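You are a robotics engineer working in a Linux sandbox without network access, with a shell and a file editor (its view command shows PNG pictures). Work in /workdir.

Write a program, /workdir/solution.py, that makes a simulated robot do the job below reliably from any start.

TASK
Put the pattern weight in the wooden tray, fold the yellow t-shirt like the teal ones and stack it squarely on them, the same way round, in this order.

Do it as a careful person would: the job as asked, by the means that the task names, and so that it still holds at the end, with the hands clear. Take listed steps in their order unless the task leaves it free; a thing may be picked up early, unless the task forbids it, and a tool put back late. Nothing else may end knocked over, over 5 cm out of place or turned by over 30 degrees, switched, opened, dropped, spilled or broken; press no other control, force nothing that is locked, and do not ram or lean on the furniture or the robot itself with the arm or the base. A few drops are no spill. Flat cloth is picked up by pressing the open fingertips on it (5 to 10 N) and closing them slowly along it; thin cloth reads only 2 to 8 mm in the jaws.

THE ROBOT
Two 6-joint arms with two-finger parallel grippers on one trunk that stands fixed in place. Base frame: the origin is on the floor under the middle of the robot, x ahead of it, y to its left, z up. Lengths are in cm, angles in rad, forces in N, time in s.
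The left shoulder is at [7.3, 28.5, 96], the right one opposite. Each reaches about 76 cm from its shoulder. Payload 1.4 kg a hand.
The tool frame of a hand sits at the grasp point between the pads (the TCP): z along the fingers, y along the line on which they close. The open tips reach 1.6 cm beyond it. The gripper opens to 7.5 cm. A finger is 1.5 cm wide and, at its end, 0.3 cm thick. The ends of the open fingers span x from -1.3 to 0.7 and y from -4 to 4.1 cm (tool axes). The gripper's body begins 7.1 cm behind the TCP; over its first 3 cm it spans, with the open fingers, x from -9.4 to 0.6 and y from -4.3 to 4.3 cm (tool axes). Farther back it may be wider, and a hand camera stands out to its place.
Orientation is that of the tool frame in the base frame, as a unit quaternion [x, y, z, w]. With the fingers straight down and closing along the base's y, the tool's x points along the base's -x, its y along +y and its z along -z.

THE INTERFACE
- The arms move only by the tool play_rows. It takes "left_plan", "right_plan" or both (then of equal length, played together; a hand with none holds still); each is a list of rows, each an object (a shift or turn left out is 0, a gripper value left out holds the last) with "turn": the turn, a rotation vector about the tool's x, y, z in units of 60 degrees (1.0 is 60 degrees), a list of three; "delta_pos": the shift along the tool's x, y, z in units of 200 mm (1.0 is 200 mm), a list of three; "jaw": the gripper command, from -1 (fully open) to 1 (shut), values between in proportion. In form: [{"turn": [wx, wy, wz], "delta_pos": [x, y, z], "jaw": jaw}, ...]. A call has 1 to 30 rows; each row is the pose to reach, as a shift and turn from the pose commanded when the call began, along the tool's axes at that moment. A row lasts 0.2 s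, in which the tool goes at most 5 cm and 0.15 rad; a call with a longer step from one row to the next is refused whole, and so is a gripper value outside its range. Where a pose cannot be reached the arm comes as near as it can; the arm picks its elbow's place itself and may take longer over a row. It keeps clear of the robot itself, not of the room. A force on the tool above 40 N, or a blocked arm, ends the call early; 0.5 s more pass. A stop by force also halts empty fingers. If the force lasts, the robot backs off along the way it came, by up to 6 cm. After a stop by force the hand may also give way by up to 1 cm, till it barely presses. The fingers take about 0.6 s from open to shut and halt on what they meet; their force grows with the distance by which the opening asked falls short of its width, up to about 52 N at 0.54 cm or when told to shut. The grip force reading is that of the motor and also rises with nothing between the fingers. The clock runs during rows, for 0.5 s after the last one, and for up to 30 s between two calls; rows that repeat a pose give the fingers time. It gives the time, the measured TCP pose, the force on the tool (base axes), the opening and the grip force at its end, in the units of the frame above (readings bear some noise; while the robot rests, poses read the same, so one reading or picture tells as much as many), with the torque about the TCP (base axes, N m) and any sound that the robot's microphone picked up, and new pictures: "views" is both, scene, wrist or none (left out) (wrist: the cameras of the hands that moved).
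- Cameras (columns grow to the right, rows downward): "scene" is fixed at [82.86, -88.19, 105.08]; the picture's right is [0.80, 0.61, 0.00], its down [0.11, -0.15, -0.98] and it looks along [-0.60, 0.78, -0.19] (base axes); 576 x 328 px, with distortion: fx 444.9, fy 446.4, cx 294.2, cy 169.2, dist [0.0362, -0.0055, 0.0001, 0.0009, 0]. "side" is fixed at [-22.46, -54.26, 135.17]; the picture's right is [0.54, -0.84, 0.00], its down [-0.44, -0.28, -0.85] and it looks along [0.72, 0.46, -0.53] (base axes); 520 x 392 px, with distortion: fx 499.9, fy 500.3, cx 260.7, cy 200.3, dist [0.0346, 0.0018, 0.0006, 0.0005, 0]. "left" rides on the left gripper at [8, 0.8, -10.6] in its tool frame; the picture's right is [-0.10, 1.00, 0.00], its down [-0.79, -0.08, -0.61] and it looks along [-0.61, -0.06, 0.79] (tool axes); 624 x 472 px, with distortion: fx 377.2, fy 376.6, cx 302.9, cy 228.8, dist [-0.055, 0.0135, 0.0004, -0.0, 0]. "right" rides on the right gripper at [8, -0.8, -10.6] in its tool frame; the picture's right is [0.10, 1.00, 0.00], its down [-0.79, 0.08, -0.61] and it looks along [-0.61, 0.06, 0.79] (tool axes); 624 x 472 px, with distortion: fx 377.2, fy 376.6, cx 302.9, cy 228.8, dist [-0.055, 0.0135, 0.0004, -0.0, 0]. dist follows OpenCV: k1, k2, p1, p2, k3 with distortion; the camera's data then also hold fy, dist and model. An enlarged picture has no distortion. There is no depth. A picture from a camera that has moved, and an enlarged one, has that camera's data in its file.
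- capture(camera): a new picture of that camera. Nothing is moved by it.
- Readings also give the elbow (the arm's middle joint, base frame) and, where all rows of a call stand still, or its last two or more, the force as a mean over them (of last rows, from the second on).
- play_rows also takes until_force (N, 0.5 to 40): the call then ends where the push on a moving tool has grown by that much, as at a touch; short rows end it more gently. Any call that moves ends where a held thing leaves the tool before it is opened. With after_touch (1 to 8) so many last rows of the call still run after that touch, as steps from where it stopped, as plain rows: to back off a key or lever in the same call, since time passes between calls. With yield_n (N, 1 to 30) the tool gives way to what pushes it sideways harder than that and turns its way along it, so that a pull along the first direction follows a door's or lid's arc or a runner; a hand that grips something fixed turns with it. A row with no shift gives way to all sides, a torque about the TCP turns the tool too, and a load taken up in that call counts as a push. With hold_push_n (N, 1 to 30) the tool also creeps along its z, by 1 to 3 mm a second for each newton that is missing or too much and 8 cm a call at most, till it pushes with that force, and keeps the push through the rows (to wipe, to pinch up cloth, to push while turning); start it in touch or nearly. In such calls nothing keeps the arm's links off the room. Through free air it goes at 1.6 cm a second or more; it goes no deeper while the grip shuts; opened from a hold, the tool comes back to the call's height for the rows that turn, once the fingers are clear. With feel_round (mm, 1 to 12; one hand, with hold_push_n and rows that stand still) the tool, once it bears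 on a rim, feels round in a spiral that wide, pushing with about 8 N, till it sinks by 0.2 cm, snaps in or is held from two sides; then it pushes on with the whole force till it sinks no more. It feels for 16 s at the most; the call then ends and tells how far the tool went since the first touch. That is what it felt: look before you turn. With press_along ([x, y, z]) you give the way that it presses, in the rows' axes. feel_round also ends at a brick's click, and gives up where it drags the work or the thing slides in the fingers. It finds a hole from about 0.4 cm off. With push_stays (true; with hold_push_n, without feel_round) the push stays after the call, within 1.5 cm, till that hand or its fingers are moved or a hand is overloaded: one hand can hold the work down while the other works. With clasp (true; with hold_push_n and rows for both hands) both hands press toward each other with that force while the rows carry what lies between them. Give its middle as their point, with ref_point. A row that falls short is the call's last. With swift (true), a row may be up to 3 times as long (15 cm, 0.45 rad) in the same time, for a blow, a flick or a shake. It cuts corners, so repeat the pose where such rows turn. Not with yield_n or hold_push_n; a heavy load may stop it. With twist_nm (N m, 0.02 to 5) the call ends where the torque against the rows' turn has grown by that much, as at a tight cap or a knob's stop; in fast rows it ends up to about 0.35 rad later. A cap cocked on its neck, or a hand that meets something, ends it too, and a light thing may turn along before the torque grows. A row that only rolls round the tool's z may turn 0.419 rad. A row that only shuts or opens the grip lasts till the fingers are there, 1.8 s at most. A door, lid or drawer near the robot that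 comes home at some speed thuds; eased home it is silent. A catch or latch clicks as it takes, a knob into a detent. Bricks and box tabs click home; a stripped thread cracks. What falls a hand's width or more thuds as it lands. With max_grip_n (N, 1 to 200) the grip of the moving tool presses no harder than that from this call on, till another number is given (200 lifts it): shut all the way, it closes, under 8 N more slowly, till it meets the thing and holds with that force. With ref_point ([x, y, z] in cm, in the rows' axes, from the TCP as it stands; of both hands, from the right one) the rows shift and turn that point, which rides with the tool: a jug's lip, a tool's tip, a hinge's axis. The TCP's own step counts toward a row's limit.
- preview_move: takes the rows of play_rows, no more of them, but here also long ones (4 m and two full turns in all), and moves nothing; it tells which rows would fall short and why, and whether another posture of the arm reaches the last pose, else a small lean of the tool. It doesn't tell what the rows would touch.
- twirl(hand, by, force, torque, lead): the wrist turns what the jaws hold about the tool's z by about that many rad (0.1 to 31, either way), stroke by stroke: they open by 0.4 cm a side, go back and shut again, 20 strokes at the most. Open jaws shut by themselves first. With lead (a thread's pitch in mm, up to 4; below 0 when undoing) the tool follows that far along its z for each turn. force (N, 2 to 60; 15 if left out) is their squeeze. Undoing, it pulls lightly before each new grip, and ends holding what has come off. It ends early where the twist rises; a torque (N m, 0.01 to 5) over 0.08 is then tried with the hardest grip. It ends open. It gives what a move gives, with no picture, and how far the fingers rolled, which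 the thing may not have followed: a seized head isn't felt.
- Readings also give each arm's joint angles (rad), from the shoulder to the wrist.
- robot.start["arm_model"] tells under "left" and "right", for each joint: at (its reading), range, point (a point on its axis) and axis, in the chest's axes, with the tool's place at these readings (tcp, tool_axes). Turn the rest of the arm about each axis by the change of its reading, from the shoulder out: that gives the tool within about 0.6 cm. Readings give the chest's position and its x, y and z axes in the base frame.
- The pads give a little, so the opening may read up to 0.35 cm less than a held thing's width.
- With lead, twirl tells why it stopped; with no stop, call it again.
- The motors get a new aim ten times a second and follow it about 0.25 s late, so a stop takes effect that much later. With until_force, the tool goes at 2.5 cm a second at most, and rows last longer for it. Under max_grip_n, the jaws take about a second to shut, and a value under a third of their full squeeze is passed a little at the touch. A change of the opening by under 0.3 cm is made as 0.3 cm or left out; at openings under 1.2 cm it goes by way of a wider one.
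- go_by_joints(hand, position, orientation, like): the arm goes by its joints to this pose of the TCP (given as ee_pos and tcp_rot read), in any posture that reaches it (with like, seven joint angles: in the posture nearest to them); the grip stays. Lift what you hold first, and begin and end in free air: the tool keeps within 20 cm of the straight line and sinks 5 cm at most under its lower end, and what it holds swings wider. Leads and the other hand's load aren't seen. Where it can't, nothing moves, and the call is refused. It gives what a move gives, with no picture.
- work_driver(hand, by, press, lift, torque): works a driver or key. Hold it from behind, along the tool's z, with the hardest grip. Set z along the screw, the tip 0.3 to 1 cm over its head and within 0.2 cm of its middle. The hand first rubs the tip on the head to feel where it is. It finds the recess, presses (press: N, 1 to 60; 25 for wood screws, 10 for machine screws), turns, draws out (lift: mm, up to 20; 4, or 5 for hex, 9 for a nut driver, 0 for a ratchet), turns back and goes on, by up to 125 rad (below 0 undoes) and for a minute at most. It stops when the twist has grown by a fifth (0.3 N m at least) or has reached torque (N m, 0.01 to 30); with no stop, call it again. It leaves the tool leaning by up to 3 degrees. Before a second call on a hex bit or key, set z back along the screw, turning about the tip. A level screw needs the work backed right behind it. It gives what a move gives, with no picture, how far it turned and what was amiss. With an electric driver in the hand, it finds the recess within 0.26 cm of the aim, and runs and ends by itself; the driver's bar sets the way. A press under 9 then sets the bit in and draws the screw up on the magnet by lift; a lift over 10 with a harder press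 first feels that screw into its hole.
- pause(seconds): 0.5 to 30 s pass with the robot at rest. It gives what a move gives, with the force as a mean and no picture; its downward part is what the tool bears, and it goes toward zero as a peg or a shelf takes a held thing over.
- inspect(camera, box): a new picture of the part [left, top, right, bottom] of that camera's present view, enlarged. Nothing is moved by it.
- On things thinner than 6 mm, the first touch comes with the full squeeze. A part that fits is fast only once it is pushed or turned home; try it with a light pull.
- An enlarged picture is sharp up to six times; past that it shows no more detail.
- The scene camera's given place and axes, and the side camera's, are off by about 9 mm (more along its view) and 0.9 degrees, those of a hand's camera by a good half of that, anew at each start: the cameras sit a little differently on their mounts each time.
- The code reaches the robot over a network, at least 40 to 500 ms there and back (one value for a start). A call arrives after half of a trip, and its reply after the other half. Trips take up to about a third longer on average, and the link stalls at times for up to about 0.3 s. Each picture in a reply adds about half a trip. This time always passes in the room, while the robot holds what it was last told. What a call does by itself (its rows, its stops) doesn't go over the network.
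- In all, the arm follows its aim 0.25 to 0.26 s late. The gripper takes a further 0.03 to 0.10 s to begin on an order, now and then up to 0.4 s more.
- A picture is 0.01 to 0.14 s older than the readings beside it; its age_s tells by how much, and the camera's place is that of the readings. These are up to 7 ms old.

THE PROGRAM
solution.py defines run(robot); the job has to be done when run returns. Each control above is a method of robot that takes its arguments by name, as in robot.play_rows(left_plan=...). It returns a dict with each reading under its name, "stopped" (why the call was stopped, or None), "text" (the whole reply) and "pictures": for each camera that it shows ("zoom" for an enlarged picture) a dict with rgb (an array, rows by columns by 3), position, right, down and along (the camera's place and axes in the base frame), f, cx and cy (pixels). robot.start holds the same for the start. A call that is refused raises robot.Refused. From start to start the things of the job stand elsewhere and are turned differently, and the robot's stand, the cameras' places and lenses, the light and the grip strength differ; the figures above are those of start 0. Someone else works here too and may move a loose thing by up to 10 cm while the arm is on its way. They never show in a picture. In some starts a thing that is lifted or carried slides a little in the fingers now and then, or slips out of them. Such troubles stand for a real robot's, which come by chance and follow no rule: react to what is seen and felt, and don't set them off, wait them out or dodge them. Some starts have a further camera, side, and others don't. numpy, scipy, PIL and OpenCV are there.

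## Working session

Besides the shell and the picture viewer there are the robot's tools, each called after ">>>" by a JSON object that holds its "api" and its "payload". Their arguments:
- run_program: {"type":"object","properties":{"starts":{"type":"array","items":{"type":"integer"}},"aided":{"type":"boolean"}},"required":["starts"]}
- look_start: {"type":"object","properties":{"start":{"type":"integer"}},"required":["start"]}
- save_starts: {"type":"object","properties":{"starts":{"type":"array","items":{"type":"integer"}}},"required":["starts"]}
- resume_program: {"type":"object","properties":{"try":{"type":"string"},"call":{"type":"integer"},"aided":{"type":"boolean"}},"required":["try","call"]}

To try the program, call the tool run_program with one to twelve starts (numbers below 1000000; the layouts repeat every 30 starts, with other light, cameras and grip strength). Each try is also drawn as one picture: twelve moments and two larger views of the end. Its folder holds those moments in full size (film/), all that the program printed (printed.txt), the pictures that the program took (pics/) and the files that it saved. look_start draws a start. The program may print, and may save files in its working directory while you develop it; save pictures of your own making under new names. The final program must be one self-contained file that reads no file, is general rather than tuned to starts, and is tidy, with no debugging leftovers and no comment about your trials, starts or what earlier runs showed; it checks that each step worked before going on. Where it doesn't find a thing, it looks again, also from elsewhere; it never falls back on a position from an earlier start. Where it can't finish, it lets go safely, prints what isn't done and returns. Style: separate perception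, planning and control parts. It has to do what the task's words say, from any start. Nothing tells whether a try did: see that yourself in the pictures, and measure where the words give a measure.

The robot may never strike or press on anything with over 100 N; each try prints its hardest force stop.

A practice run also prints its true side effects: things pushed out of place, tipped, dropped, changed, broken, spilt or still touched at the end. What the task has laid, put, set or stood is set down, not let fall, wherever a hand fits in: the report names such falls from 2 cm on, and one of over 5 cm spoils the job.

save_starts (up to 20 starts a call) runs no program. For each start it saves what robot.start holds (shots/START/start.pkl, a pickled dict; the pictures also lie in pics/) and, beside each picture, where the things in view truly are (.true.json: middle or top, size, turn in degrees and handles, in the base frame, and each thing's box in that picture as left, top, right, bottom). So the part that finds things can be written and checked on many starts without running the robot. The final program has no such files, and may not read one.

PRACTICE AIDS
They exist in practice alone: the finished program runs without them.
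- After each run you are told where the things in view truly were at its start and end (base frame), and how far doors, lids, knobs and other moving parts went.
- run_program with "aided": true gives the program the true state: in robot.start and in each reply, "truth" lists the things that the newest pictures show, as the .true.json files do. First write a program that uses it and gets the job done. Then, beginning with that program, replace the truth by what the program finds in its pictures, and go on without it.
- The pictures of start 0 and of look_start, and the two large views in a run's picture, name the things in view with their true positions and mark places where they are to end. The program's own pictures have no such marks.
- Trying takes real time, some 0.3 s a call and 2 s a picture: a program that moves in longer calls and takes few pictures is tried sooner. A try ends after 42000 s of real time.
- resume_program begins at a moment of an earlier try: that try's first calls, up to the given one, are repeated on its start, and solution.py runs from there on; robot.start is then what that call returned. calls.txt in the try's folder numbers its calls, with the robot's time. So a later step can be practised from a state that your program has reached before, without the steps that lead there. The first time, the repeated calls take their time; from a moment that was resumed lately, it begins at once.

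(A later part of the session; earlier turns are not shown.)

```bash
cd /workdir/dev; cat src/a_head.py src/b_kin.py src/c_calib.py
```

```text
"""Put the pattern weight in its tray, fold the yellow t-shirt and stack it on the teal ones.

Parts: geometry, perception (calibration, table map, things, shirt), planning, control and the job.
Lengths are in cm, angles in rad, and places in the robot's base frame.
"""
import itertools
import math
from dataclasses import dataclass

import cv2
import numpy as np
from scipy import interpolate, ndimage, optimize, sparse
from scipy.spatial.transform import Rotation

HANDS = ('left', 'right')
SIDE = {'left': 1.0, 'right': -1.0}
TABLE_Z = 74.0
UP = np.array([0.0, 0.0, 1.0])


# ======================================================================================
# Geometry and arm kinematics
# ======================================================================================

SHOULDER = {hand: np.array([6.0, 30.0 * SIDE[hand], 96.0]) for hand in HANDS}
UPPER_ARM, FOREARM, WRIST = 26.4, (24.5, 6.0), 7.4
WRIST_TO_TCP = np.array([4.4, 0.0, 16.63])
LEAST_BEND = 0.25
JOINT_LOW = np.array([-2.58, -1.535, math.atan2(FOREARM[1], FOREARM[0]) + LEAST_BEND, -1.535, -1.535, -2.059])
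JOINT_HIGH = np.array([2.58, 2.059, 3.054, 1.535, 1.535, 2.059])
TOOL_AT_ZERO = np.array([[0.0, 0.0, 1.0], [0.0, 1.0, 0.0], [-1.0, 0.0, 0.0]])
TOOL_DOWN = np.diag([-1.0, 1.0, -1.0])
PLATE_FRONT, PLATE_TOP = 17.0, 90.0
TIP_Z = 1.6
JAW_OPEN = 7.5


def other_hand(hand):
    return 'right' if hand == 'left' else 'left'


def rot_x(a):
    c, s = math.cos(a), math.sin(a)
    return np.array([[1, 0, 0], [0, c, -s], [0, s, c]])


def rot_y(a):
    c, s = math.cos(a), math.sin(a)
    return np.array([[c, 0, s], [0, 1, 0], [-s, 0, c]])


def rot_z(a):
    c, s = math.cos(a), math.sin(a)
    return np.array([[c, -s, 0], [s, c, 0], [0, 0, 1]])


def rot_vec(vector):
    return cv2.Rodrigues(np.asarray(vector, float))[0]


def turn_between(first, second):
    """The rotation vector from one orientation to another, in the axes of the first."""
    return Rotation.from_matrix(first.T @ second).as_rotvec()


def heading(angle):
    return np.array([math.cos(angle), math.sin(angle)])


def headings(angles):
    return np.stack([np.cos(angles), np.sin(angles)], -1)


def bearing(vector):
    return math.atan2(vector[1], vector[0])


def length(vector):
    return float(np.linalg.norm(vector))


def unit(vector):
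    return np.asarray(vector, float) / max(length(vector), 1e-9)


def wrap(angle, period=2 * math.pi):
    return (angle + period / 2) % period - period / 2


def ease(s):
    return s * s * (3 - 2 * s)


def at_height(xy, height):
    """The point so far above the table."""
    return np.array([xy[0], xy[1], TABLE_Z + height])


@dataclass
class Frame:
    """A place and a direction on the table; local x is ahead and local y to the left."""
    origin: np.ndarray
    angle: float

    def world(self, local):
        return self.origin + np.asarray(local, float) @ rot_z(self.angle)[:2, :2].T

    def local(self, world):
        return (np.asarray(world, float) - self.origin) @ rot_z(self.angle)[:2, :2]


def arm_points(hand, q):
    """Tool place and axes, and the shoulder, elbow, forearm end and wrist, at joint angles q."""
    base = rot_z(q[0])
    shoulder = SHOULDER[hand] + 2.0 * base[:, 0]
    elbow = shoulder + UPPER_ARM * (base @ rot_y(q[1]))[:, 2]
    forearm_end = elbow + base @ rot_y(q[1] + q[2] - math.pi / 2) @ (FOREARM[0], 0, FOREARM[1])
    pitched = base @ rot_y(q[1] + q[2] + q[3] - math.pi / 2)
    wrist = forearm_end + WRIST * pitched[:, 0]
    axes = pitched @ rot_z(q[4]) @ rot_x(q[5]) @ TOOL_AT_ZERO
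    return wrist + axes @ WRIST_TO_TCP, axes, np.array([shoulder, elbow, forearm_end, wrist])


def forward(hand, q):
    return arm_points(hand, q)[:2]


def inverse(hand, place, axes):
    """Joint angles for a tool pose; where it is too far away, the elbow's lies beyond its limit."""
    wrist = place - axes @ WRIST_TO_TCP - SHOULDER[hand]
    azimuth = bearing(wrist)
    hand_turn = rot_z(-azimuth) @ axes @ TOOL_AT_ZERO.T
    pitch = math.atan2(-hand_turn[2, 0], hand_turn[0, 0])
    out = math.hypot(wrist[0], wrist[1]) - 2.0 - WRIST * math.cos(pitch)
    up = wrist[2] + WRIST * math.sin(pitch)
    forearm = math.hypot(*FOREARM)
    cosine = (out * out + up * up - UPPER_ARM ** 2 - forearm ** 2) / (2 * UPPER_ARM * forearm)
    bend = math.acos(min(max(cosine, -1.0), math.cos(LEAST_BEND)))
    lift = math.atan2(out, up) - math.atan2(forearm * math.sin(bend), UPPER_ARM + forearm * math.cos(bend))
    elbow = bend + bearing(FOREARM)
    return np.array([azimuth, lift, elbow - 3 * max(cosine - math.cos(LEAST_BEND), 0), pitch - lift - elbow + math.pi / 2,
                     math.asin(min(1.0, max(-1.0, hand_turn[1, 0]))),
                     math.atan2(-hand_turn[1, 2], hand_turn[1, 1])])


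def joint_margins(q):
    return np.minimum(q - JOINT_LOW, JOINT_HIGH - q)


def read_joints(reply, hand):
    j, side = reply[hand + '_joint angles'], SIDE[hand]
    return np.array([-side * j[0], j[1], j[3], j[4], side * (j[5] - math.pi / 2), -side * j[6]])


LINK_SHARES = np.array([np.interp([0, 0.25, 0.5, 0.75, 1, 1.2, 1.4, 1.6, 1.8, 2, 3], range(4), joint) for joint in np.eye(4)]).T
TOOL_BALLS = np.array([[0, 0, -0.5], [-1.5, 0, -4], [-4.4, 0, -9], [-4.4, 2, -8], [-4.4, -2, -8], [2, 0, -12], [8, 0, -11]])
BALL_RADII = np.array([5.0] * 10 + [4.5] + [1.8, 3.5, 5.0, 3.5, 3.5, 2.5, 3.0])
KEPT_FREE = np.concatenate([[7.0] * 9, [8.3, 7.4], BALL_RADII[11:]])


def arm_balls(hand, q):
    """Centres of balls that cover the arm, its gripper and its camera."""
    place, axes, joints = arm_points(hand, q)
    return np.concatenate([LINK_SHARES @ joints, place + TOOL_BALLS @ axes.T])


def ball_gaps(left, right):
    """Distances between two arms' balls beyond what the robot itself keeps free."""
    return np.linalg.norm(left[:, None] - right, axis=2) - KEPT_FREE[:, None] - KEPT_FREE


def arm_gap(joints):
    return float(ball_gaps(*(arm_balls(hand, joints[hand]) for hand in HANDS)).min())


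def body_gap(balls):
    """The free distance between an arm, from its forearm's end on, and the robot's mounting plate and pedestals."""
    centres, radii = balls[9:], BALL_RADII[9:]
    plate = np.maximum(centres[:, 0] - PLATE_FRONT, centres[:, 2] - PLATE_TOP) - radii
    plate[-1] = max(plate[-1], min(centres[-1, 2] - 88.5, centres[-1, 0] - 15.0))
    beside = np.hypot(centres[:, 0] - SHOULDER['left'][0], np.abs(centres[:, 1]) - SHOULDER['left'][1])
    pedestals = np.maximum(beside - 6.5, centres[:, 2] - 103.0) - radii
    return float(min(plate.min(), pedestals.min()))


def lowest_point(balls, first=0):
    """The height above the table of the lowest ball from this one on."""
    return float((balls[first:, 2] - BALL_RADII[first:]).min()) - TABLE_Z


# ======================================================================================
# Perception: pictures and calibration
# ======================================================================================

class View:
    """A hand camera's picture, with the arm's state when it was taken."""

    def __init__(self, hand, picture, q, way, other_q):
        self.hand, self.q, self.way, self.other_q, self.rgb = hand, q, way, other_q, picture['rgb']
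        self.tones = self.free = None
        self.lens = np.array([[picture['f'], 0, picture['cx']],
                              [0, picture.get('fy', picture['f']), picture['cy']], [0, 0, 1.0]])
        self.dist = np.asarray(picture.get('dist', np.zeros(5)), float)
        place, axes = forward(hand, q)
        u, _, v = np.linalg.svd(np.stack([picture['right'], picture['down'], picture['along']], 1))
        self.mount = axes.T @ (picture['position'] - place), axes.T @ u @ v
        self.place, self.axes = np.asarray(picture['position'], float), u @ v

    def rays(self, pixels):
        """Directions of these pixels in the camera's own axes."""
        flat = cv2.undistortPoints(np.asarray(pixels, float).reshape(-1, 1, 2), self.lens, self.dist)
        return np.column_stack([flat.reshape(-1, 2), np.ones(len(flat))])

    def on_plane(self, pixels, height):
        """Where these pixels lie on a level plane so far above the table."""
        return meet_plane(self.place, self.rays(pixels) @ self.axes.T, height)

    def project(self, points):
        local = (np.asarray(points, float) - self.place) @ self.axes
        x, y = (np.clip(local[..., i] / np.maximum(local[..., 2], 1e-3), -1.5, 1.5) for i in (0, 1))
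        k1, k2, p1, p2 = self.dist[:4]
        r2 = x * x + y * y
        gain = 1 + k1 * r2 + k2 * r2 * r2
        column = x * gain + 2 * p1 * x * y + p2 * (r2 + 2 * x * x)
        row = y * gain + p1 * (r2 + 2 * y * y) + 2 * p2 * x * y
        return np.stack([self.lens[0, 2] + self.lens[0, 0] * column, self.lens[1, 2] + self.lens[1, 1] * row], -1)


def meet_plane(origins, directions, height):
    run = (TABLE_Z + height - origins[..., 2]) / np.minimum(directions[..., 2], -1e-3)
    return origins[..., :2] + run[..., None] * directions[..., :2]


class ArmModel:
    """How an arm and its camera truly stand, given what the motors read."""
    SPREAD = np.array([0.05] * 6 + [0.005] * 6 + [0.01] * 3 + [0.5] * 3 + [1.5] * 3)
    USUAL_PLAY = np.radians([0.15, 0.12, 0.03, 0.1, 0.25, 0.47])

    def __init__(self, hand, values=np.zeros(len(SPREAD))):
        self.hand = hand
        self.offset, play, turn, self.camera_shift, self.shift = np.split(values * self.SPREAD, [6, 12, 15, 18])
        self.play = self.USUAL_PLAY + play
        self.camera_turn = rot_vec(turn)

    def tool(self, q, way):
        place, axes = forward(self.hand, q + self.offset - self.play * way)
        return place + self.shift, axes

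    def joints(self, place, axes):
        """The readings at which the tool is truly at this pose, the gears' play aside."""
        return inverse(self.hand, place - self.shift, axes) - self.offset

    def mount(self, view):
        return view.mount[0] + self.camera_shift, self.camera_turn @ view.mount[1]

    def camera(self, view):
        place, axes = self.tool(view.q, view.way)
        shift, turn = self.mount(view)
        return place + axes @ shift, axes @ turn

    def locate(self, view):
        view.place, view.axes = self.camera(view)
        return view


OPEN_TIPS = np.array([[0.25, -3.88, 1.6], [0.25, 3.88, 1.6]])


def find_gripper(views):
    """The pixels that the open gripper covers in all these views, and those of its two tips."""
    greys = [cv2.cvtColor(view.rgb, cv2.COLOR_RGB2GRAY).astype(np.float32) for view in views]
    usual = np.percentile([grey / np.percentile(grey, 75) for grey in greys], 70, axis=0)
    labels, _ = ndimage.label(ndimage.binary_opening(usual < 0.62))
    mask = np.isin(labels, [label for label in np.unique(labels[-1]) if label])
    middle = int(views[0].lens[0, 2])
    tips = []
    for first, half in ((0, mask[:, :middle]), (middle, mask[:, middle:])):
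        top = int(np.argmax(half.sum(1) >= 3))
        tips.append((first + np.nonzero(half[top:top + 3])[1].mean(), top))
    return mask, np.array(tips)


def match_views(views, grippers):
    """Matching features: the two views' numbers, both rays, and whether it looks like bare table."""
    sift = cv2.SIFT_create(nfeatures=2000, contrastThreshold=0.008)
    features = []
    for view in views:
        free = ~ndimage.binary_dilation(grippers[view.hand], iterations=8)
        keys, marks = sift.detectAndCompute(cv2.cvtColor(view.rgb, cv2.COLOR_RGB2GRAY), free.astype(np.uint8))
        pixels = np.array([key.pt for key in keys]) - 0.25
        colour = cv2.blur(view.rgb, (9, 9))[pixels[:, 1].astype(int), pixels[:, 0].astype(int)] + 8.0
        usual = np.median(view.rgb[free], axis=0) + 8.0
        bare = (np.ptp(np.log(colour / usual), axis=1) < 0.3) & (colour[:, 1] > 0.6 * usual[1])
        features.append((view.rays(pixels), np.sqrt(marks / marks.sum(1, keepdims=True)), bare,
                         view.on_plane(pixels, 1.0).astype(np.float32)))
    rng, found = np.random.default_rng(0), []
    for i, j in itertools.combinations(range(len(views)), 2):
        (rays_a, marks_a, bare_a, spots_a), (rays_b, marks_b, bare_b, spots_b) = features[i], features[j]
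        likeness = marks_a @ marks_b.T
        a, b = np.arange(len(likeness)), likeness.argmax(1)
        best = likeness[a, b]
        likeness[a, b] = 0
        good = (1 - best < 0.64 * (1 - likeness.max(1))) & (np.linalg.norm(spots_a - spots_b[b], axis=1) < 14)
        a, b = a[good], b[good]
        if len(a) < 12:
            continue
        _, inliers = cv2.findEssentialMat(rays_a[a, :2], rays_b[b, :2], np.eye(3), cv2.RANSAC, 0.999, 0.003)
        if inliers is None or inliers.sum() < 10:
            continue
        a, b = a[inliers.ravel() > 0], b[inliers.ravel() > 0]
        bare = bare_a[a] & bare_b[b]
        for group in (np.flatnonzero(bare), np.flatnonzero(~bare)):
            found += [(i, j, rays_a[a[k]], rays_b[b[k]], bare[k]) for k in rng.permutation(group)[:15]]
    return [np.array(column) for column in zip(*found)]


def calibrate(views):
    """Fit both arm models so that the views agree with each other, the table and the fingertips.

    Gives the models, the gripper masks and the typical misfit in pixels.
    """
    own = {hand: [view for view in views if view.hand == hand] for hand in HANDS}
    grippers, tips = {}, {}
    for hand in HANDS:
        grippers[hand], pixels = find_gripper(own[hand])
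        tips[hand] = own[hand][0].rays(pixels)[:, :2]
    first, second, rays_a, rays_b, bare = match_views(views, grippers)
    focal, matches = views[0].lens[0, 0], len(first) + bare.sum()

    def models_of(values):
        return {hand: ArmModel(hand, part) for hand, part in zip(HANDS, np.split(values, 2))}

    def misfits(values):
        models = models_of(values)
        places, axes = map(np.array, zip(*(models[view.hand].camera(view) for view in views)))
        a, b = np.einsum('nij,nj->ni', axes[first], rays_a), np.einsum('nij,nj->ni', axes[second], rays_b)
        base = places[second] - places[first]
        normal_a, normal_b = np.cross(base, a), np.cross(base, b)
        across = (normal_a * b).sum(1) / np.sqrt((normal_a ** 2 + normal_b ** 2).sum(1))
        apart = meet_plane(places[first], a, 0.0) - meet_plane(places[second], b, 0.0)
        along = (apart * base[:, :2]).sum(1) / np.linalg.norm(base[:, :2], axis=1) / 90.0
        fingers = []
        for hand in HANDS:
            shift, turn = models[hand].mount(own[hand][0])
            local = (OPEN_TIPS - shift) @ turn
            fingers.append((local[:, :2] / local[:, 2:] - tips[hand]).ravel())
        return np.concatenate([focal * across, focal * along[bare], focal * np.concatenate(fingers) / 1.5, values])

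    values = np.zeros(2 * len(ArmModel.SPREAD))
    for step in range(16):
        now = misfits(values)
        slopes = np.column_stack([(misfits(values + 1e-3 * e) - now) / 1e-3 for e in np.eye(len(values))])
        scale = max(1.0, 20 * 0.7 ** step)
        weights = np.ones(len(now))
        weights[:matches] = 0.1 / (scale ** 2 + now[:matches] ** 2)
        values -= np.linalg.solve(slopes.T @ (slopes * weights[:, None]), slopes.T @ (weights * now))
    return models_of(values), grippers, float(np.median(np.abs(misfits(values)[:len(first)])))
```

```bash
cd /workdir/dev; cat src/d_map.py src/e_shirt.py src/f_push.py
```

```text
# ======================================================================================
# Perception: the table seen from above, and the things on it
# ======================================================================================

def log_tones(rgb):
    """Per pixel: redness, yellowness and brightness, as logarithms."""
    red, green, blue = np.moveaxis(np.log(rgb.astype(np.float32) + 8), -1, 0)
    return np.stack([red - green, green - blue, green], -1)


def table_tone(views, gripper):
    """The commonest light colour in one camera's views, which is the table's."""
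    pixels = np.vstack([view.rgb[::4, ::4][~gripper[::4, ::4]] for view in views])
    tones = log_tones(pixels[(pixels.max(1) < 250) & (pixels[:, 1] > 0.6 * np.median(pixels[:, 1]))])
    counts, reds, yellows = np.histogram2d(tones[:, 0], tones[:, 1], bins=100, range=[[-0.5, 0.7]] * 2)
    i, j = np.unravel_index(ndimage.gaussian_filter(counts, 1.5).argmax(), counts.shape)
    return np.median(tones[np.abs(tones[:, :2] - (reds[i], yellows[j])).max(1) < 0.05], axis=0)


def is_yellow(tones):
    red, yellow = tones[..., 0], tones[..., 1]
    return (yellow > 0.3) & (yellow > 1.8 * red) & ((yellow > 0.42) | (red > 0.085))


def is_wood(tones):
    return (tones[..., 0] > 0.14) & (tones[..., 1] < 1.8 * tones[..., 0])


def is_teal(tones):
    return tones[..., 0] < -0.19


def is_bare(tones):
    return (np.abs(tones[..., 0]) < 0.09) & (tones[..., 1] < 0.35) & (tones[..., 2] > -1.0)


def disc(radius):
    size = 2 * int(round(radius)) + 1
    return cv2.getStructuringElement(cv2.MORPH_ELLIPSE, (size, size))


def opened(mask, radius):
    return cv2.morphologyEx(mask.astype(np.uint8), cv2.MORPH_OPEN, disc(radius)) > 0


def closed(mask, radius):
    return cv2.morphologyEx(mask.astype(np.uint8), cv2.MORPH_CLOSE, disc(radius)) > 0


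def grown(mask, radius):
    return cv2.dilate(mask.astype(np.uint8), disc(radius)) > 0


def blobs(mask):
    """The connected parts of a mask with their holes filled, the largest first."""
    labels, _ = ndimage.label(mask)
    sizes = np.bincount(labels.ravel())[1:]
    return [ndimage.binary_fill_holes(labels == k + 1) for k in np.argsort(-sizes)[:12]]


class Eyes:
    """Turns raw views into located ones, with colours relative to the table and the robot masked out."""

    def __init__(self, views):
        self.models, self.grippers, self.misfit = calibrate(views)
        self.whites = {hand: table_tone([view for view in views if view.hand == hand], self.grippers[hand])
                       for hand in HANDS}
        self.mounts = {view.hand: self.models[view.hand].mount(view) for view in views}
        self.lenses = {view.hand: view.lens for view in views}

    def prepare(self, view):
        self.models[view.hand].locate(view)
        view.tones = log_tones(view.rgb) - self.whites[view.hand]
        hidden = grown(self.grippers[view.hand], 7).astype(np.uint8)
        other = other_hand(view.hand)
        for centre, radius in zip(arm_balls(other, view.other_q + self.models[other].offset), BALL_RADII):
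            ahead = (centre - view.place) @ view.axes[:, 2]
            if ahead > radius:
                cv2.circle(hidden, view.project(centre).astype(int).tolist(), int(view.lens[0, 0] * (radius + 2) / ahead), 1, -1)
        view.free = hidden == 0
        return view


class TableMap:
    """Views laid onto a level plane and merged; rows run against local x, columns against local y."""

    def __init__(self, views, frame, size, scale, height):
        self.views, self.frame, self.scale, self.height = views, frame, scale, height
        self.shape = int(size[0] * scale), int(size[1] * scale)
        self.places = self.world(np.moveaxis(np.indices(self.shape), 0, -1))
        points = np.dstack([self.places, np.full(self.shape, TABLE_Z + height)])
        self.layers, self.weights = map(np.array, zip(*(self.lay(view, points) for view in views)))
        self.seen = self.weights.sum(0) > 0
        self.tones = np.dstack([weighted_median(self.layers[..., k], self.weights) for k in range(3)])
        self.tones[~self.seen] = (0, 0, -3)

    @staticmethod
    def lay(view, points):
        pixels = view.project(points).astype(np.float32)
        distance = np.linalg.norm(points - view.place, axis=-1)
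        steep = (view.place[2] - points[..., 2]) / distance
        free = cv2.remap(view.free.astype(np.uint8), pixels, None, cv2.INTER_NEAREST)
        weight = free * np.clip(steep - 0.45, 0, 1) ** 2 * 50 / distance
        return cv2.remap(view.tones, pixels, None, cv2.INTER_LINEAR), weight.astype(np.float32)

    def world(self, cells):
        return self.frame.world((np.array(self.shape) / 2 - cells) / self.scale)

    def cells(self, places):
        return np.array(self.shape) / 2 - self.frame.local(places) * self.scale

    def sample(self, image, places):
        cells = np.moveaxis(self.cells(places), -1, 0)
        return ndimage.map_coordinates(image.astype(np.float32), cells, order=1, mode='nearest')

    def area(self, mask):
        return mask.sum() / self.scale ** 2

    def depth(self, mask):
        """The distance from the mask's outline, positive inside it."""
        inside, outside = (cv2.distanceTransform(m.astype(np.uint8), cv2.DIST_L2, 0) for m in (mask, ~mask))
        return np.where(mask, inside - 0.5, 0.5 - outside) / self.scale

    def outline(self, mask):
        contours, _ = cv2.findContours(mask.astype(np.uint8), cv2.RETR_EXTERNAL, cv2.CHAIN_APPROX_NONE)
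        return self.world(max(contours, key=len)[:, 0, ::-1])

    def covered(self, frame, size):
        """The cells within a rectangle."""
        return (np.abs(frame.local(self.places)) <= np.array(size) / 2).all(-1)


def weighted_median(values, weights):
    order = np.argsort(values, axis=0)
    share = np.cumsum(np.take_along_axis(weights, order, 0), axis=0)
    middle = np.argmax(share >= share[-1] / 2, axis=0)[None]
    return np.take_along_axis(values, np.take_along_axis(order, middle, 0), 0)[0]


@dataclass
class Box:
    """A rectangle on the table: its middle and direction, and its length and width."""
    frame: Frame
    size: np.ndarray

    def corners(self):
        return self.frame.world(np.array([[1, 1], [1, -1], [-1, -1], [-1, 1]]) * self.size / 2)

    def distance(self, places):
        beyond = np.abs(self.frame.local(places)) - self.size / 2
        return np.linalg.norm(np.maximum(beyond, 0), axis=-1) + np.minimum(beyond.max(-1), 0)


class Patch:
    """An area of any shape on a map."""

    def __init__(self, chart, mask):
        self.chart, self.mask = chart, mask
        self.depth, self.outline = chart.depth(mask), chart.outline(mask)
        self.middle, self.area = chart.places[mask].mean(0), chart.area(mask)

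    def distance(self, places):
        return -self.chart.sample(self.depth, places)

    def rim(self, spacing):
        """Evenly spaced points of the smoothed outline, and its outward normals there."""
        line = ndimage.gaussian_filter1d(self.outline, 0.25 * self.chart.scale, axis=0, mode='wrap')
        run = np.concatenate([[0], np.cumsum(np.linalg.norm(np.diff(line, axis=0), axis=1))])
        points = np.column_stack([np.interp(np.arange(0, run[-1], spacing), run, line[:, i]) for i in (0, 1)])
        normals = (np.roll(points, -1, 0) - np.roll(points, 1, 0))[:, ::-1] * (1, -1)
        normals /= np.linalg.norm(normals, axis=1, keepdims=True) + 1e-9
        return points, normals * np.sign((normals * (points - self.middle)).sum())

    def exit(self, start, direction, reach=16.0):
        """The last place within the patch on a line from the start; the start itself if there is none."""
        places = start + np.arange(0, reach, 0.1)[:, None] * direction
        inside = np.flatnonzero(self.distance(places) < 0)
        return places[inside[-1]] if len(inside) else np.array(start)

    def inner_point(self, wanted, depth):
        """The place nearest to the wanted one that lies at least so deep within the patch."""
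        places = self.chart.places[self.depth >= min(depth, self.depth.max())]
        return places[np.linalg.norm(places - wanted, axis=1).argmin()]


def fit_box(outline):
    """The rectangle whose sides best follow an outline; its length is the longer side."""
    middle, size, angle = cv2.minAreaRect(outline.astype(np.float32))

    def box_of(v):
        return Box(Frame(v[:2], v[2]), v[3:])

    fits = [optimize.least_squares(lambda v: box_of(v).distance(outline), [*middle, math.radians(angle) + turn, *size],
                                   loss='cauchy', f_scale=0.3) for turn in (0.0, 0.4, -0.4)]
    box = box_of(min(fits, key=lambda fit: fit.cost).x)
    if box.size[1] > box.size[0]:
        box = Box(Frame(box.frame.origin, box.frame.angle + math.pi / 2), box.size[::-1])
    return box


def find_table(chart, anchor):
    """The table's top as a frame on its front edge that points away from the robot."""
    bare = opened(is_bare(chart.tones), 2 * chart.scale)
    top = max(blobs(bare)[:3], key=lambda blob: chart.sample(chart.depth(blob), anchor[None])[0])
    floor = grown(opened(is_wood(chart.tones) & ~top, 1.5 * chart.scale), 2 * chart.scale)
    edge = chart.outline(top)
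    edge = edge[(chart.sample(floor, edge) > 0.5) & (np.linalg.norm(edge, axis=1) < 75)]
    angles = np.radians(np.arange(-70, 70, 0.5))
    votes = [np.histogram(edge @ heading(angle), bins=np.arange(-20, 60, 0.5))[0] for angle in angles]
    i, j = np.unravel_index(ndimage.gaussian_filter(np.array(votes, float), 1).argmax(), np.shape(votes))
    return Frame(heading(angles[i]) * (-19.75 + 0.5 * j), angles[i])


TRAY_SIZE = np.array([19.0, 12.0])


def find_tray(chart, table):
    """The dark reddish rectangle of the tray's size with bare table around it, or None."""
    wood = is_wood(chart.tones) & (chart.tones[..., 2] < -0.4) & (table.local(chart.places)[..., 0] > 1)
    found = []
    for blob in blobs(opened(wood, 0.8 * chart.scale)):
        around = grown(blob, 3 * chart.scale) & ~grown(blob, chart.scale)
        if 100 < chart.area(blob) < 320 and is_bare(chart.tones)[around].mean() > 0.4:
            hull = cv2.convexHull(np.argwhere(blob)[:, ::-1].astype(np.int32))
            box = fit_box(chart.outline(cv2.fillConvexPoly(np.zeros(chart.shape, np.uint8), hull, 1)))
            red, yellow, _ = np.median(chart.tones[blob], axis=0)
            if 8 < box.size[1] < 15 and 11 < box.size[0] < 22:
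                found.append((0.01 * np.abs(box.size - TRAY_SIZE).sum() + yellow - 2 * red, box))
    return min(found, key=lambda option: option[0])[1] if found else None


WEIGHT_RADIUS = 2.4


def find_weight(chart):
    """The middle of the round brass thing of the weight's size, or None."""
    red, yellow = chart.tones[..., 0], chart.tones[..., 1]
    brass = closed(is_yellow(chart.tones), 0.4 * chart.scale).astype(np.float32)
    reach = int(4 * chart.scale)
    radius = np.linalg.norm(np.indices((2 * reach + 1,) * 2) - reach, axis=0) / chart.scale

    def ring(image, inner, outer):
        band = ((radius >= inner) & (radius < outer)).astype(np.float32)
        return cv2.filter2D(image, -1, band / band.sum())

    rim = ring(brass, WEIGHT_RADIUS - 0.6, WEIGHT_RADIUS)
    score = rim + 0.5 * ring(brass, 0, WEIGHT_RADIUS - 0.6) - ring(brass, WEIGHT_RADIUS + 0.1, WEIGHT_RADIUS + 0.9)
    score[(ring(red + 0.5 * yellow, 0, 2.0) < 0.4) | (rim < 0.6)] = 0
    while score.max() > 0.95:
        place = chart.world(np.array(np.unravel_index(score.argmax(), score.shape)))
        if gloss(chart.views, place) > 0.29:
            return place
        score[np.linalg.norm(chart.places - place, axis=-1) < 2 * WEIGHT_RADIUS] = 0
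    return None


def gloss(views, place):
    """How steeply the brightness changes around this place: much on turned brass, little on matt things."""
    chart = TableMap(views, Frame(place, 0.0), (5, 5), 8, 1.0)
    inner = np.linalg.norm(chart.places - place, axis=-1) < 1.7
    slopes = [chart.scale * np.hypot(*np.gradient(layer[..., 2]))[inner].mean()
              for layer, weight in zip(chart.layers, chart.weights) if weight[inner].min() > 0]
    return np.median(slopes) if slopes else 0.0


PILE_SIZE, PILE_HEIGHT = np.array([19.2, 17.3]), 4.0


def square_up(outline, angle):
    """The rectangle round an outline whose length lies about in this direction."""
    box = fit_box(outline)
    frame = Frame(box.frame.origin, angle + wrap(box.frame.angle - angle, math.pi / 2))
    low, high = np.percentile(frame.local(outline), [2, 98], axis=0)
    return Box(Frame(frame.world((low + high) / 2), frame.angle), high - low)


def find_teal(chart):
    found = blobs(opened(is_teal(chart.tones), 0.6 * chart.scale))
    return found[0] if found and chart.area(found[0]) > 200 else None


def find_cloth(chart, leave_out=()):
    """The mask of the yellow shirt, or None."""
    yellow = is_yellow(chart.tones)
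    for place, radius in leave_out:
        yellow &= np.linalg.norm(chart.places - place, axis=-1) > radius
    found = blobs(opened(closed(yellow, 0.3 * chart.scale), 0.4 * chart.scale))
    return found[0] if found and chart.area(found[0]) > 120 else None


# ======================================================================================
# Perception: how the shirt lies
# ======================================================================================

class Pattern:
    """The flat t-shirt: x runs from the hem's middle to the collar, y across."""
    LENGTH, HALF_WIDTH = 38.5, 13.5
    HEM, ARMPIT, CUFF, SLEEVE_TIP, SHOULDER, NECK = np.array(
        [(0, HALF_WIDTH), (22.8, HALF_WIDTH), (22.3, 17.6), (29.0, 21.3), (34.7, 11.0), (LENGTH, 3.8)])
    SCALE, ORIGIN = 4, np.array([-25.0, -45.0])

    def __init__(self):
        half = np.array([self.HEM, self.ARMPIT, self.CUFF, self.SLEEVE_TIP, self.SHOULDER, self.NECK])
        self.outline = np.vstack([half, half[::-1] * (1, -1)])
        mask = np.zeros((85 * self.SCALE, 90 * self.SCALE), np.uint8)
        cv2.fillPoly(mask, [np.round((self.outline - self.ORIGIN)[:, ::-1] * self.SCALE).astype(np.int32)], 1)
        beyond = (ndimage.distance_transform_edt(1 - mask) - ndimage.distance_transform_edt(mask)) / self.SCALE
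        slope = np.dstack(np.gradient(ndimage.gaussian_filter(beyond, 1.5)))
        self.field = np.dstack([beyond, slope / (np.linalg.norm(slope, axis=-1, keepdims=True) + 1e-6)])

    def lookup(self, points):
        """For points in the pattern's frame: how far outside its outline, and the outline's normal."""
        cells = np.clip(np.round((points - self.ORIGIN) * self.SCALE).astype(int), 0, np.array(self.field.shape[:2]) - 1)
        found = self.field[cells[..., 0], cells[..., 1]]
        return found[..., 0], found[..., 1:]

    def agreement(self, points, normals):
        """How well outline points follow the pattern's; those inside it may be folds and cost nothing."""
        beyond, own = self.lookup(points)
        along = np.clip((own * normals).sum(-1), 0, 1) ** 6
        return np.exp(-beyond ** 2 / 1.6) * along - 0.3 * np.clip(beyond - 0.7, 0, 4)

    def fit(self, patch, angles=np.radians(np.arange(0, 360, 6))):
        """The frame in which the pattern best explains a patch of cloth, and the length of outline that it explains."""
        points, normals = patch.rim(1.0)
        middle = np.array([0.55 * self.LENGTH, 0.0])

        def best_of(angles, centre, offsets):
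            grid = np.array(list(itertools.product(offsets, repeat=2)))
            results = []
            for angle in angles:
                frame = Frame(centre, angle)
                scores = self.agreement(frame.local(points) + middle - grid[:, None], normals @ rot_z(angle)[:2, :2]).sum(1)
                results.append((scores.max(), angle, frame.world(grid[scores.argmax()])))
            return sorted(results, key=lambda result: -result[0])

        rough = best_of(angles, patch.middle, np.arange(-9, 9.1, 1.0))[:4]
        fine = [best_of(angle + np.radians(np.arange(-4, 5)), centre, np.arange(-1.25, 1.3, 0.25))[0] for _, angle, centre in rough]
        score, angle, centre = max(fine, key=lambda result: result[0])
        return Frame(Frame(centre, angle).world(-middle), angle), score


PATTERN = Pattern()


# ======================================================================================
# Planning: sliding the pile of folded shirts
# ======================================================================================

@dataclass
class Stroke:
    """A push on the pile: in which quarter of its frame, how far to the right of its middle, and how far."""
    quarter: int
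    offset: float
    distance: float


class Pusher:
    """Plans pushes with the flat sides of two open fingers, which steer the pile by where they touch it."""
    GYRATION = 7.2
    RUN_UP, TIP_HEIGHT, TIP_STAGGER, MOST_LEAN = 2.5, 0.4, 2.3, 0.8
    FLANKS = ((math.pi, -1, 0.0, 0.6), (0.0, 1, 0.4, 1.0))
    RADII, ANGLES = np.arange(20, 72, 2.0), np.radians(np.arange(-180, 181, 10))

    def __init__(self, reach, hand, lead):
        """With a lead the fingertips go ahead of the hand, which keeps the fingers off what lies on the pile."""
        self.reach, self.hand, self.lead = reach, hand, lead
        leans = [[self.least_lean(SHOULDER[hand][:2] + (radius, 0), angle) for angle in self.ANGLES] for radius in self.RADII]
        self.leans = interpolate.RegularGridInterpolator((self.RADII, self.ANGLES), leans, bounds_error=False, fill_value=9.0)

    def pose(self, place, direction, flank, step):
        """The least leant pose that pushes at this place with one flank of the fingers, or None."""
        turn, sign, slope, thickness = flank
        yaw = outward(self.hand, place) + wrap(direction + turn - outward(self.hand, place))
        for lean in sorted(np.arange(-self.MOST_LEAN, self.MOST_LEAN + 1e-6, step), key=abs):
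            height = self.TIP_HEIGHT + abs(math.sin(lean)) * self.opening(lean) / 2
            pose = Pose(at_height(place - thickness * heading(direction), height), yaw, sign * (slope + self.lead), lean)
            if joint_margins(self.reach.joints(self.hand, pose)).min() > Reach.JOINT_MARGIN:
                return pose
        return None

    def opening(self, lean):
        return min(JAW_OPEN, self.TIP_STAGGER / max(abs(math.sin(lean)), 1e-3))

    def least_lean(self, place, direction):
        poses = [self.pose(place, direction, flank, 0.1) for flank in self.FLANKS]
        return min([abs(pose.lean) for pose in poses if pose], default=9.0)

    def advance(self, states, quarter, offset, distance):
        """The pile's x, y and angle after a push, where it is touched then, and the push's direction."""
        turn = offset * np.maximum(distance, 0) / self.GYRATION ** 2
        direction = states[..., 2] + quarter * math.pi / 2
        middle = states[..., :2] + (distance * np.sinc(turn / 2 / math.pi))[..., None] * headings(direction + turn / 2)
        direction = direction + turn
        touch = middle - (PILE_SIZE[quarter % 2] / 2)[..., None] * headings(direction) - offset[..., None] * headings(direction + math.pi / 2)
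        return np.concatenate([middle, (states[..., 2] + turn)[..., None]], -1), touch, direction

    def plan(self, start, miss, crowding):
        """A few strokes that bring the pile to where its miss is small.

        Both functions take rows of the pile's x, y and angle; crowding also takes where it is touched.
        """
        options = np.array(list(itertools.product(range(4), (0, -1.3, 1.3, -2.6, 2.6, -4, 4), (1.5, 3, 4.5, 6, 8, 10, 12.5, 15))))
        options = options[(options[:, 0] != 2) | (np.abs(options[:, 1]) < 2)]
        quarter, offset, distance = options[:, 0].astype(int), options[:, 1], options[:, 2]
        states, costs, plans = np.array([[*start.origin, start.angle]]), np.zeros(1), [[]]
        best = (8 * miss(states)[0], [])
        for _ in range(5):
            cost = costs[:, None] + 5.0 + distance * (0.4 + 0.05 * np.abs(offset))
            for share in (-self.RUN_UP / distance, 0.5, 1.0):
                after, touch, direction = self.advance(states[:, None], quarter, offset, share * distance)
                away = touch - SHOULDER[self.hand][:2]
                lean = self.leans(np.stack([np.linalg.norm(away, axis=-1), wrap(direction - np.arctan2(away[..., 1], away[..., 0]))], -1))
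                cost = cost + lean * (2 + distance) * 0.6 + 100 * (lean > self.MOST_LEAN) + 10 * crowding(after, touch)
            order = np.argsort(cost + 2.0 * miss(after), axis=None)[:4000]
            order = order[np.sort(np.unique(np.round(after.reshape(-1, 3)[order] / (2, 2, 0.12)), axis=0, return_index=True)[1])[:250]]
            order = np.append(order, np.argmin(cost + 8 * miss(after)))
            states, costs = after.reshape(-1, 3)[order], cost.ravel()[order]
            plans = [plans[k // len(options)] + [k % len(options)] for k in order]
            best = min(best, (costs[-1] + 8 * miss(states[-1]), plans[-1]))
        return [Stroke(quarter[k], offset[k], distance[k]) for k in best[1]]

    def rows(self, frame, stroke):
        """The poses of a stroke from its run-up on, and the jaws' opening."""
        distances = np.linspace(-self.RUN_UP, stroke.distance, math.ceil((stroke.distance + self.RUN_UP) / 1.2) + 1)
        same = np.ones(len(distances), int)
        _, places, directions = self.advance(np.array([*frame.origin, frame.angle]), stroke.quarter * same, stroke.offset * same, distances)
        tracks = [[self.pose(place, direction, flank, 0.025) for place, direction in zip(places, directions)] for flank in self.FLANKS]
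        tracks = [list(itertools.takewhile(bool, track)) for track in tracks]
        track = min(tracks, key=lambda track: max([abs(pose.lean) for pose in track], default=0) - len(track))
        if len(track) < 4:
            raise Blocked('the pile cannot be pushed from that side')
        opening = min(self.opening(pose.lean) for pose in track)
        for pose in track:
            pose.tip[2] = TABLE_Z + self.TIP_HEIGHT + abs(math.sin(pose.lean)) * opening / 2
        return [{self.hand: pose} for pose in track], opening


def on_pile(states, along, across):
    """Where a point of the pile lies, for rows of its x, y and angle."""
    return states[..., :2] + along * headings(states[..., 2]) + across * headings(states[..., 2] + math.pi / 2)


def laying_miss(states):
    """By how much the pile is not where both hands can lay a shirt on it."""
    beyond = [abs(wrap(states[..., 2])) * 15 - 6]
    for hand in HANDS:
        near, far = (on_pile(states, along, 7 * SIDE[hand]) for along in (-9, 9))
        beyond += [reach_distance(hand, far) - 65.5, reach_distance(hand, near) - 58, 28 - near[..., 0], 25 - reach_distance(hand, near)]
    return np.maximum(beyond, 0).sum(0)
```

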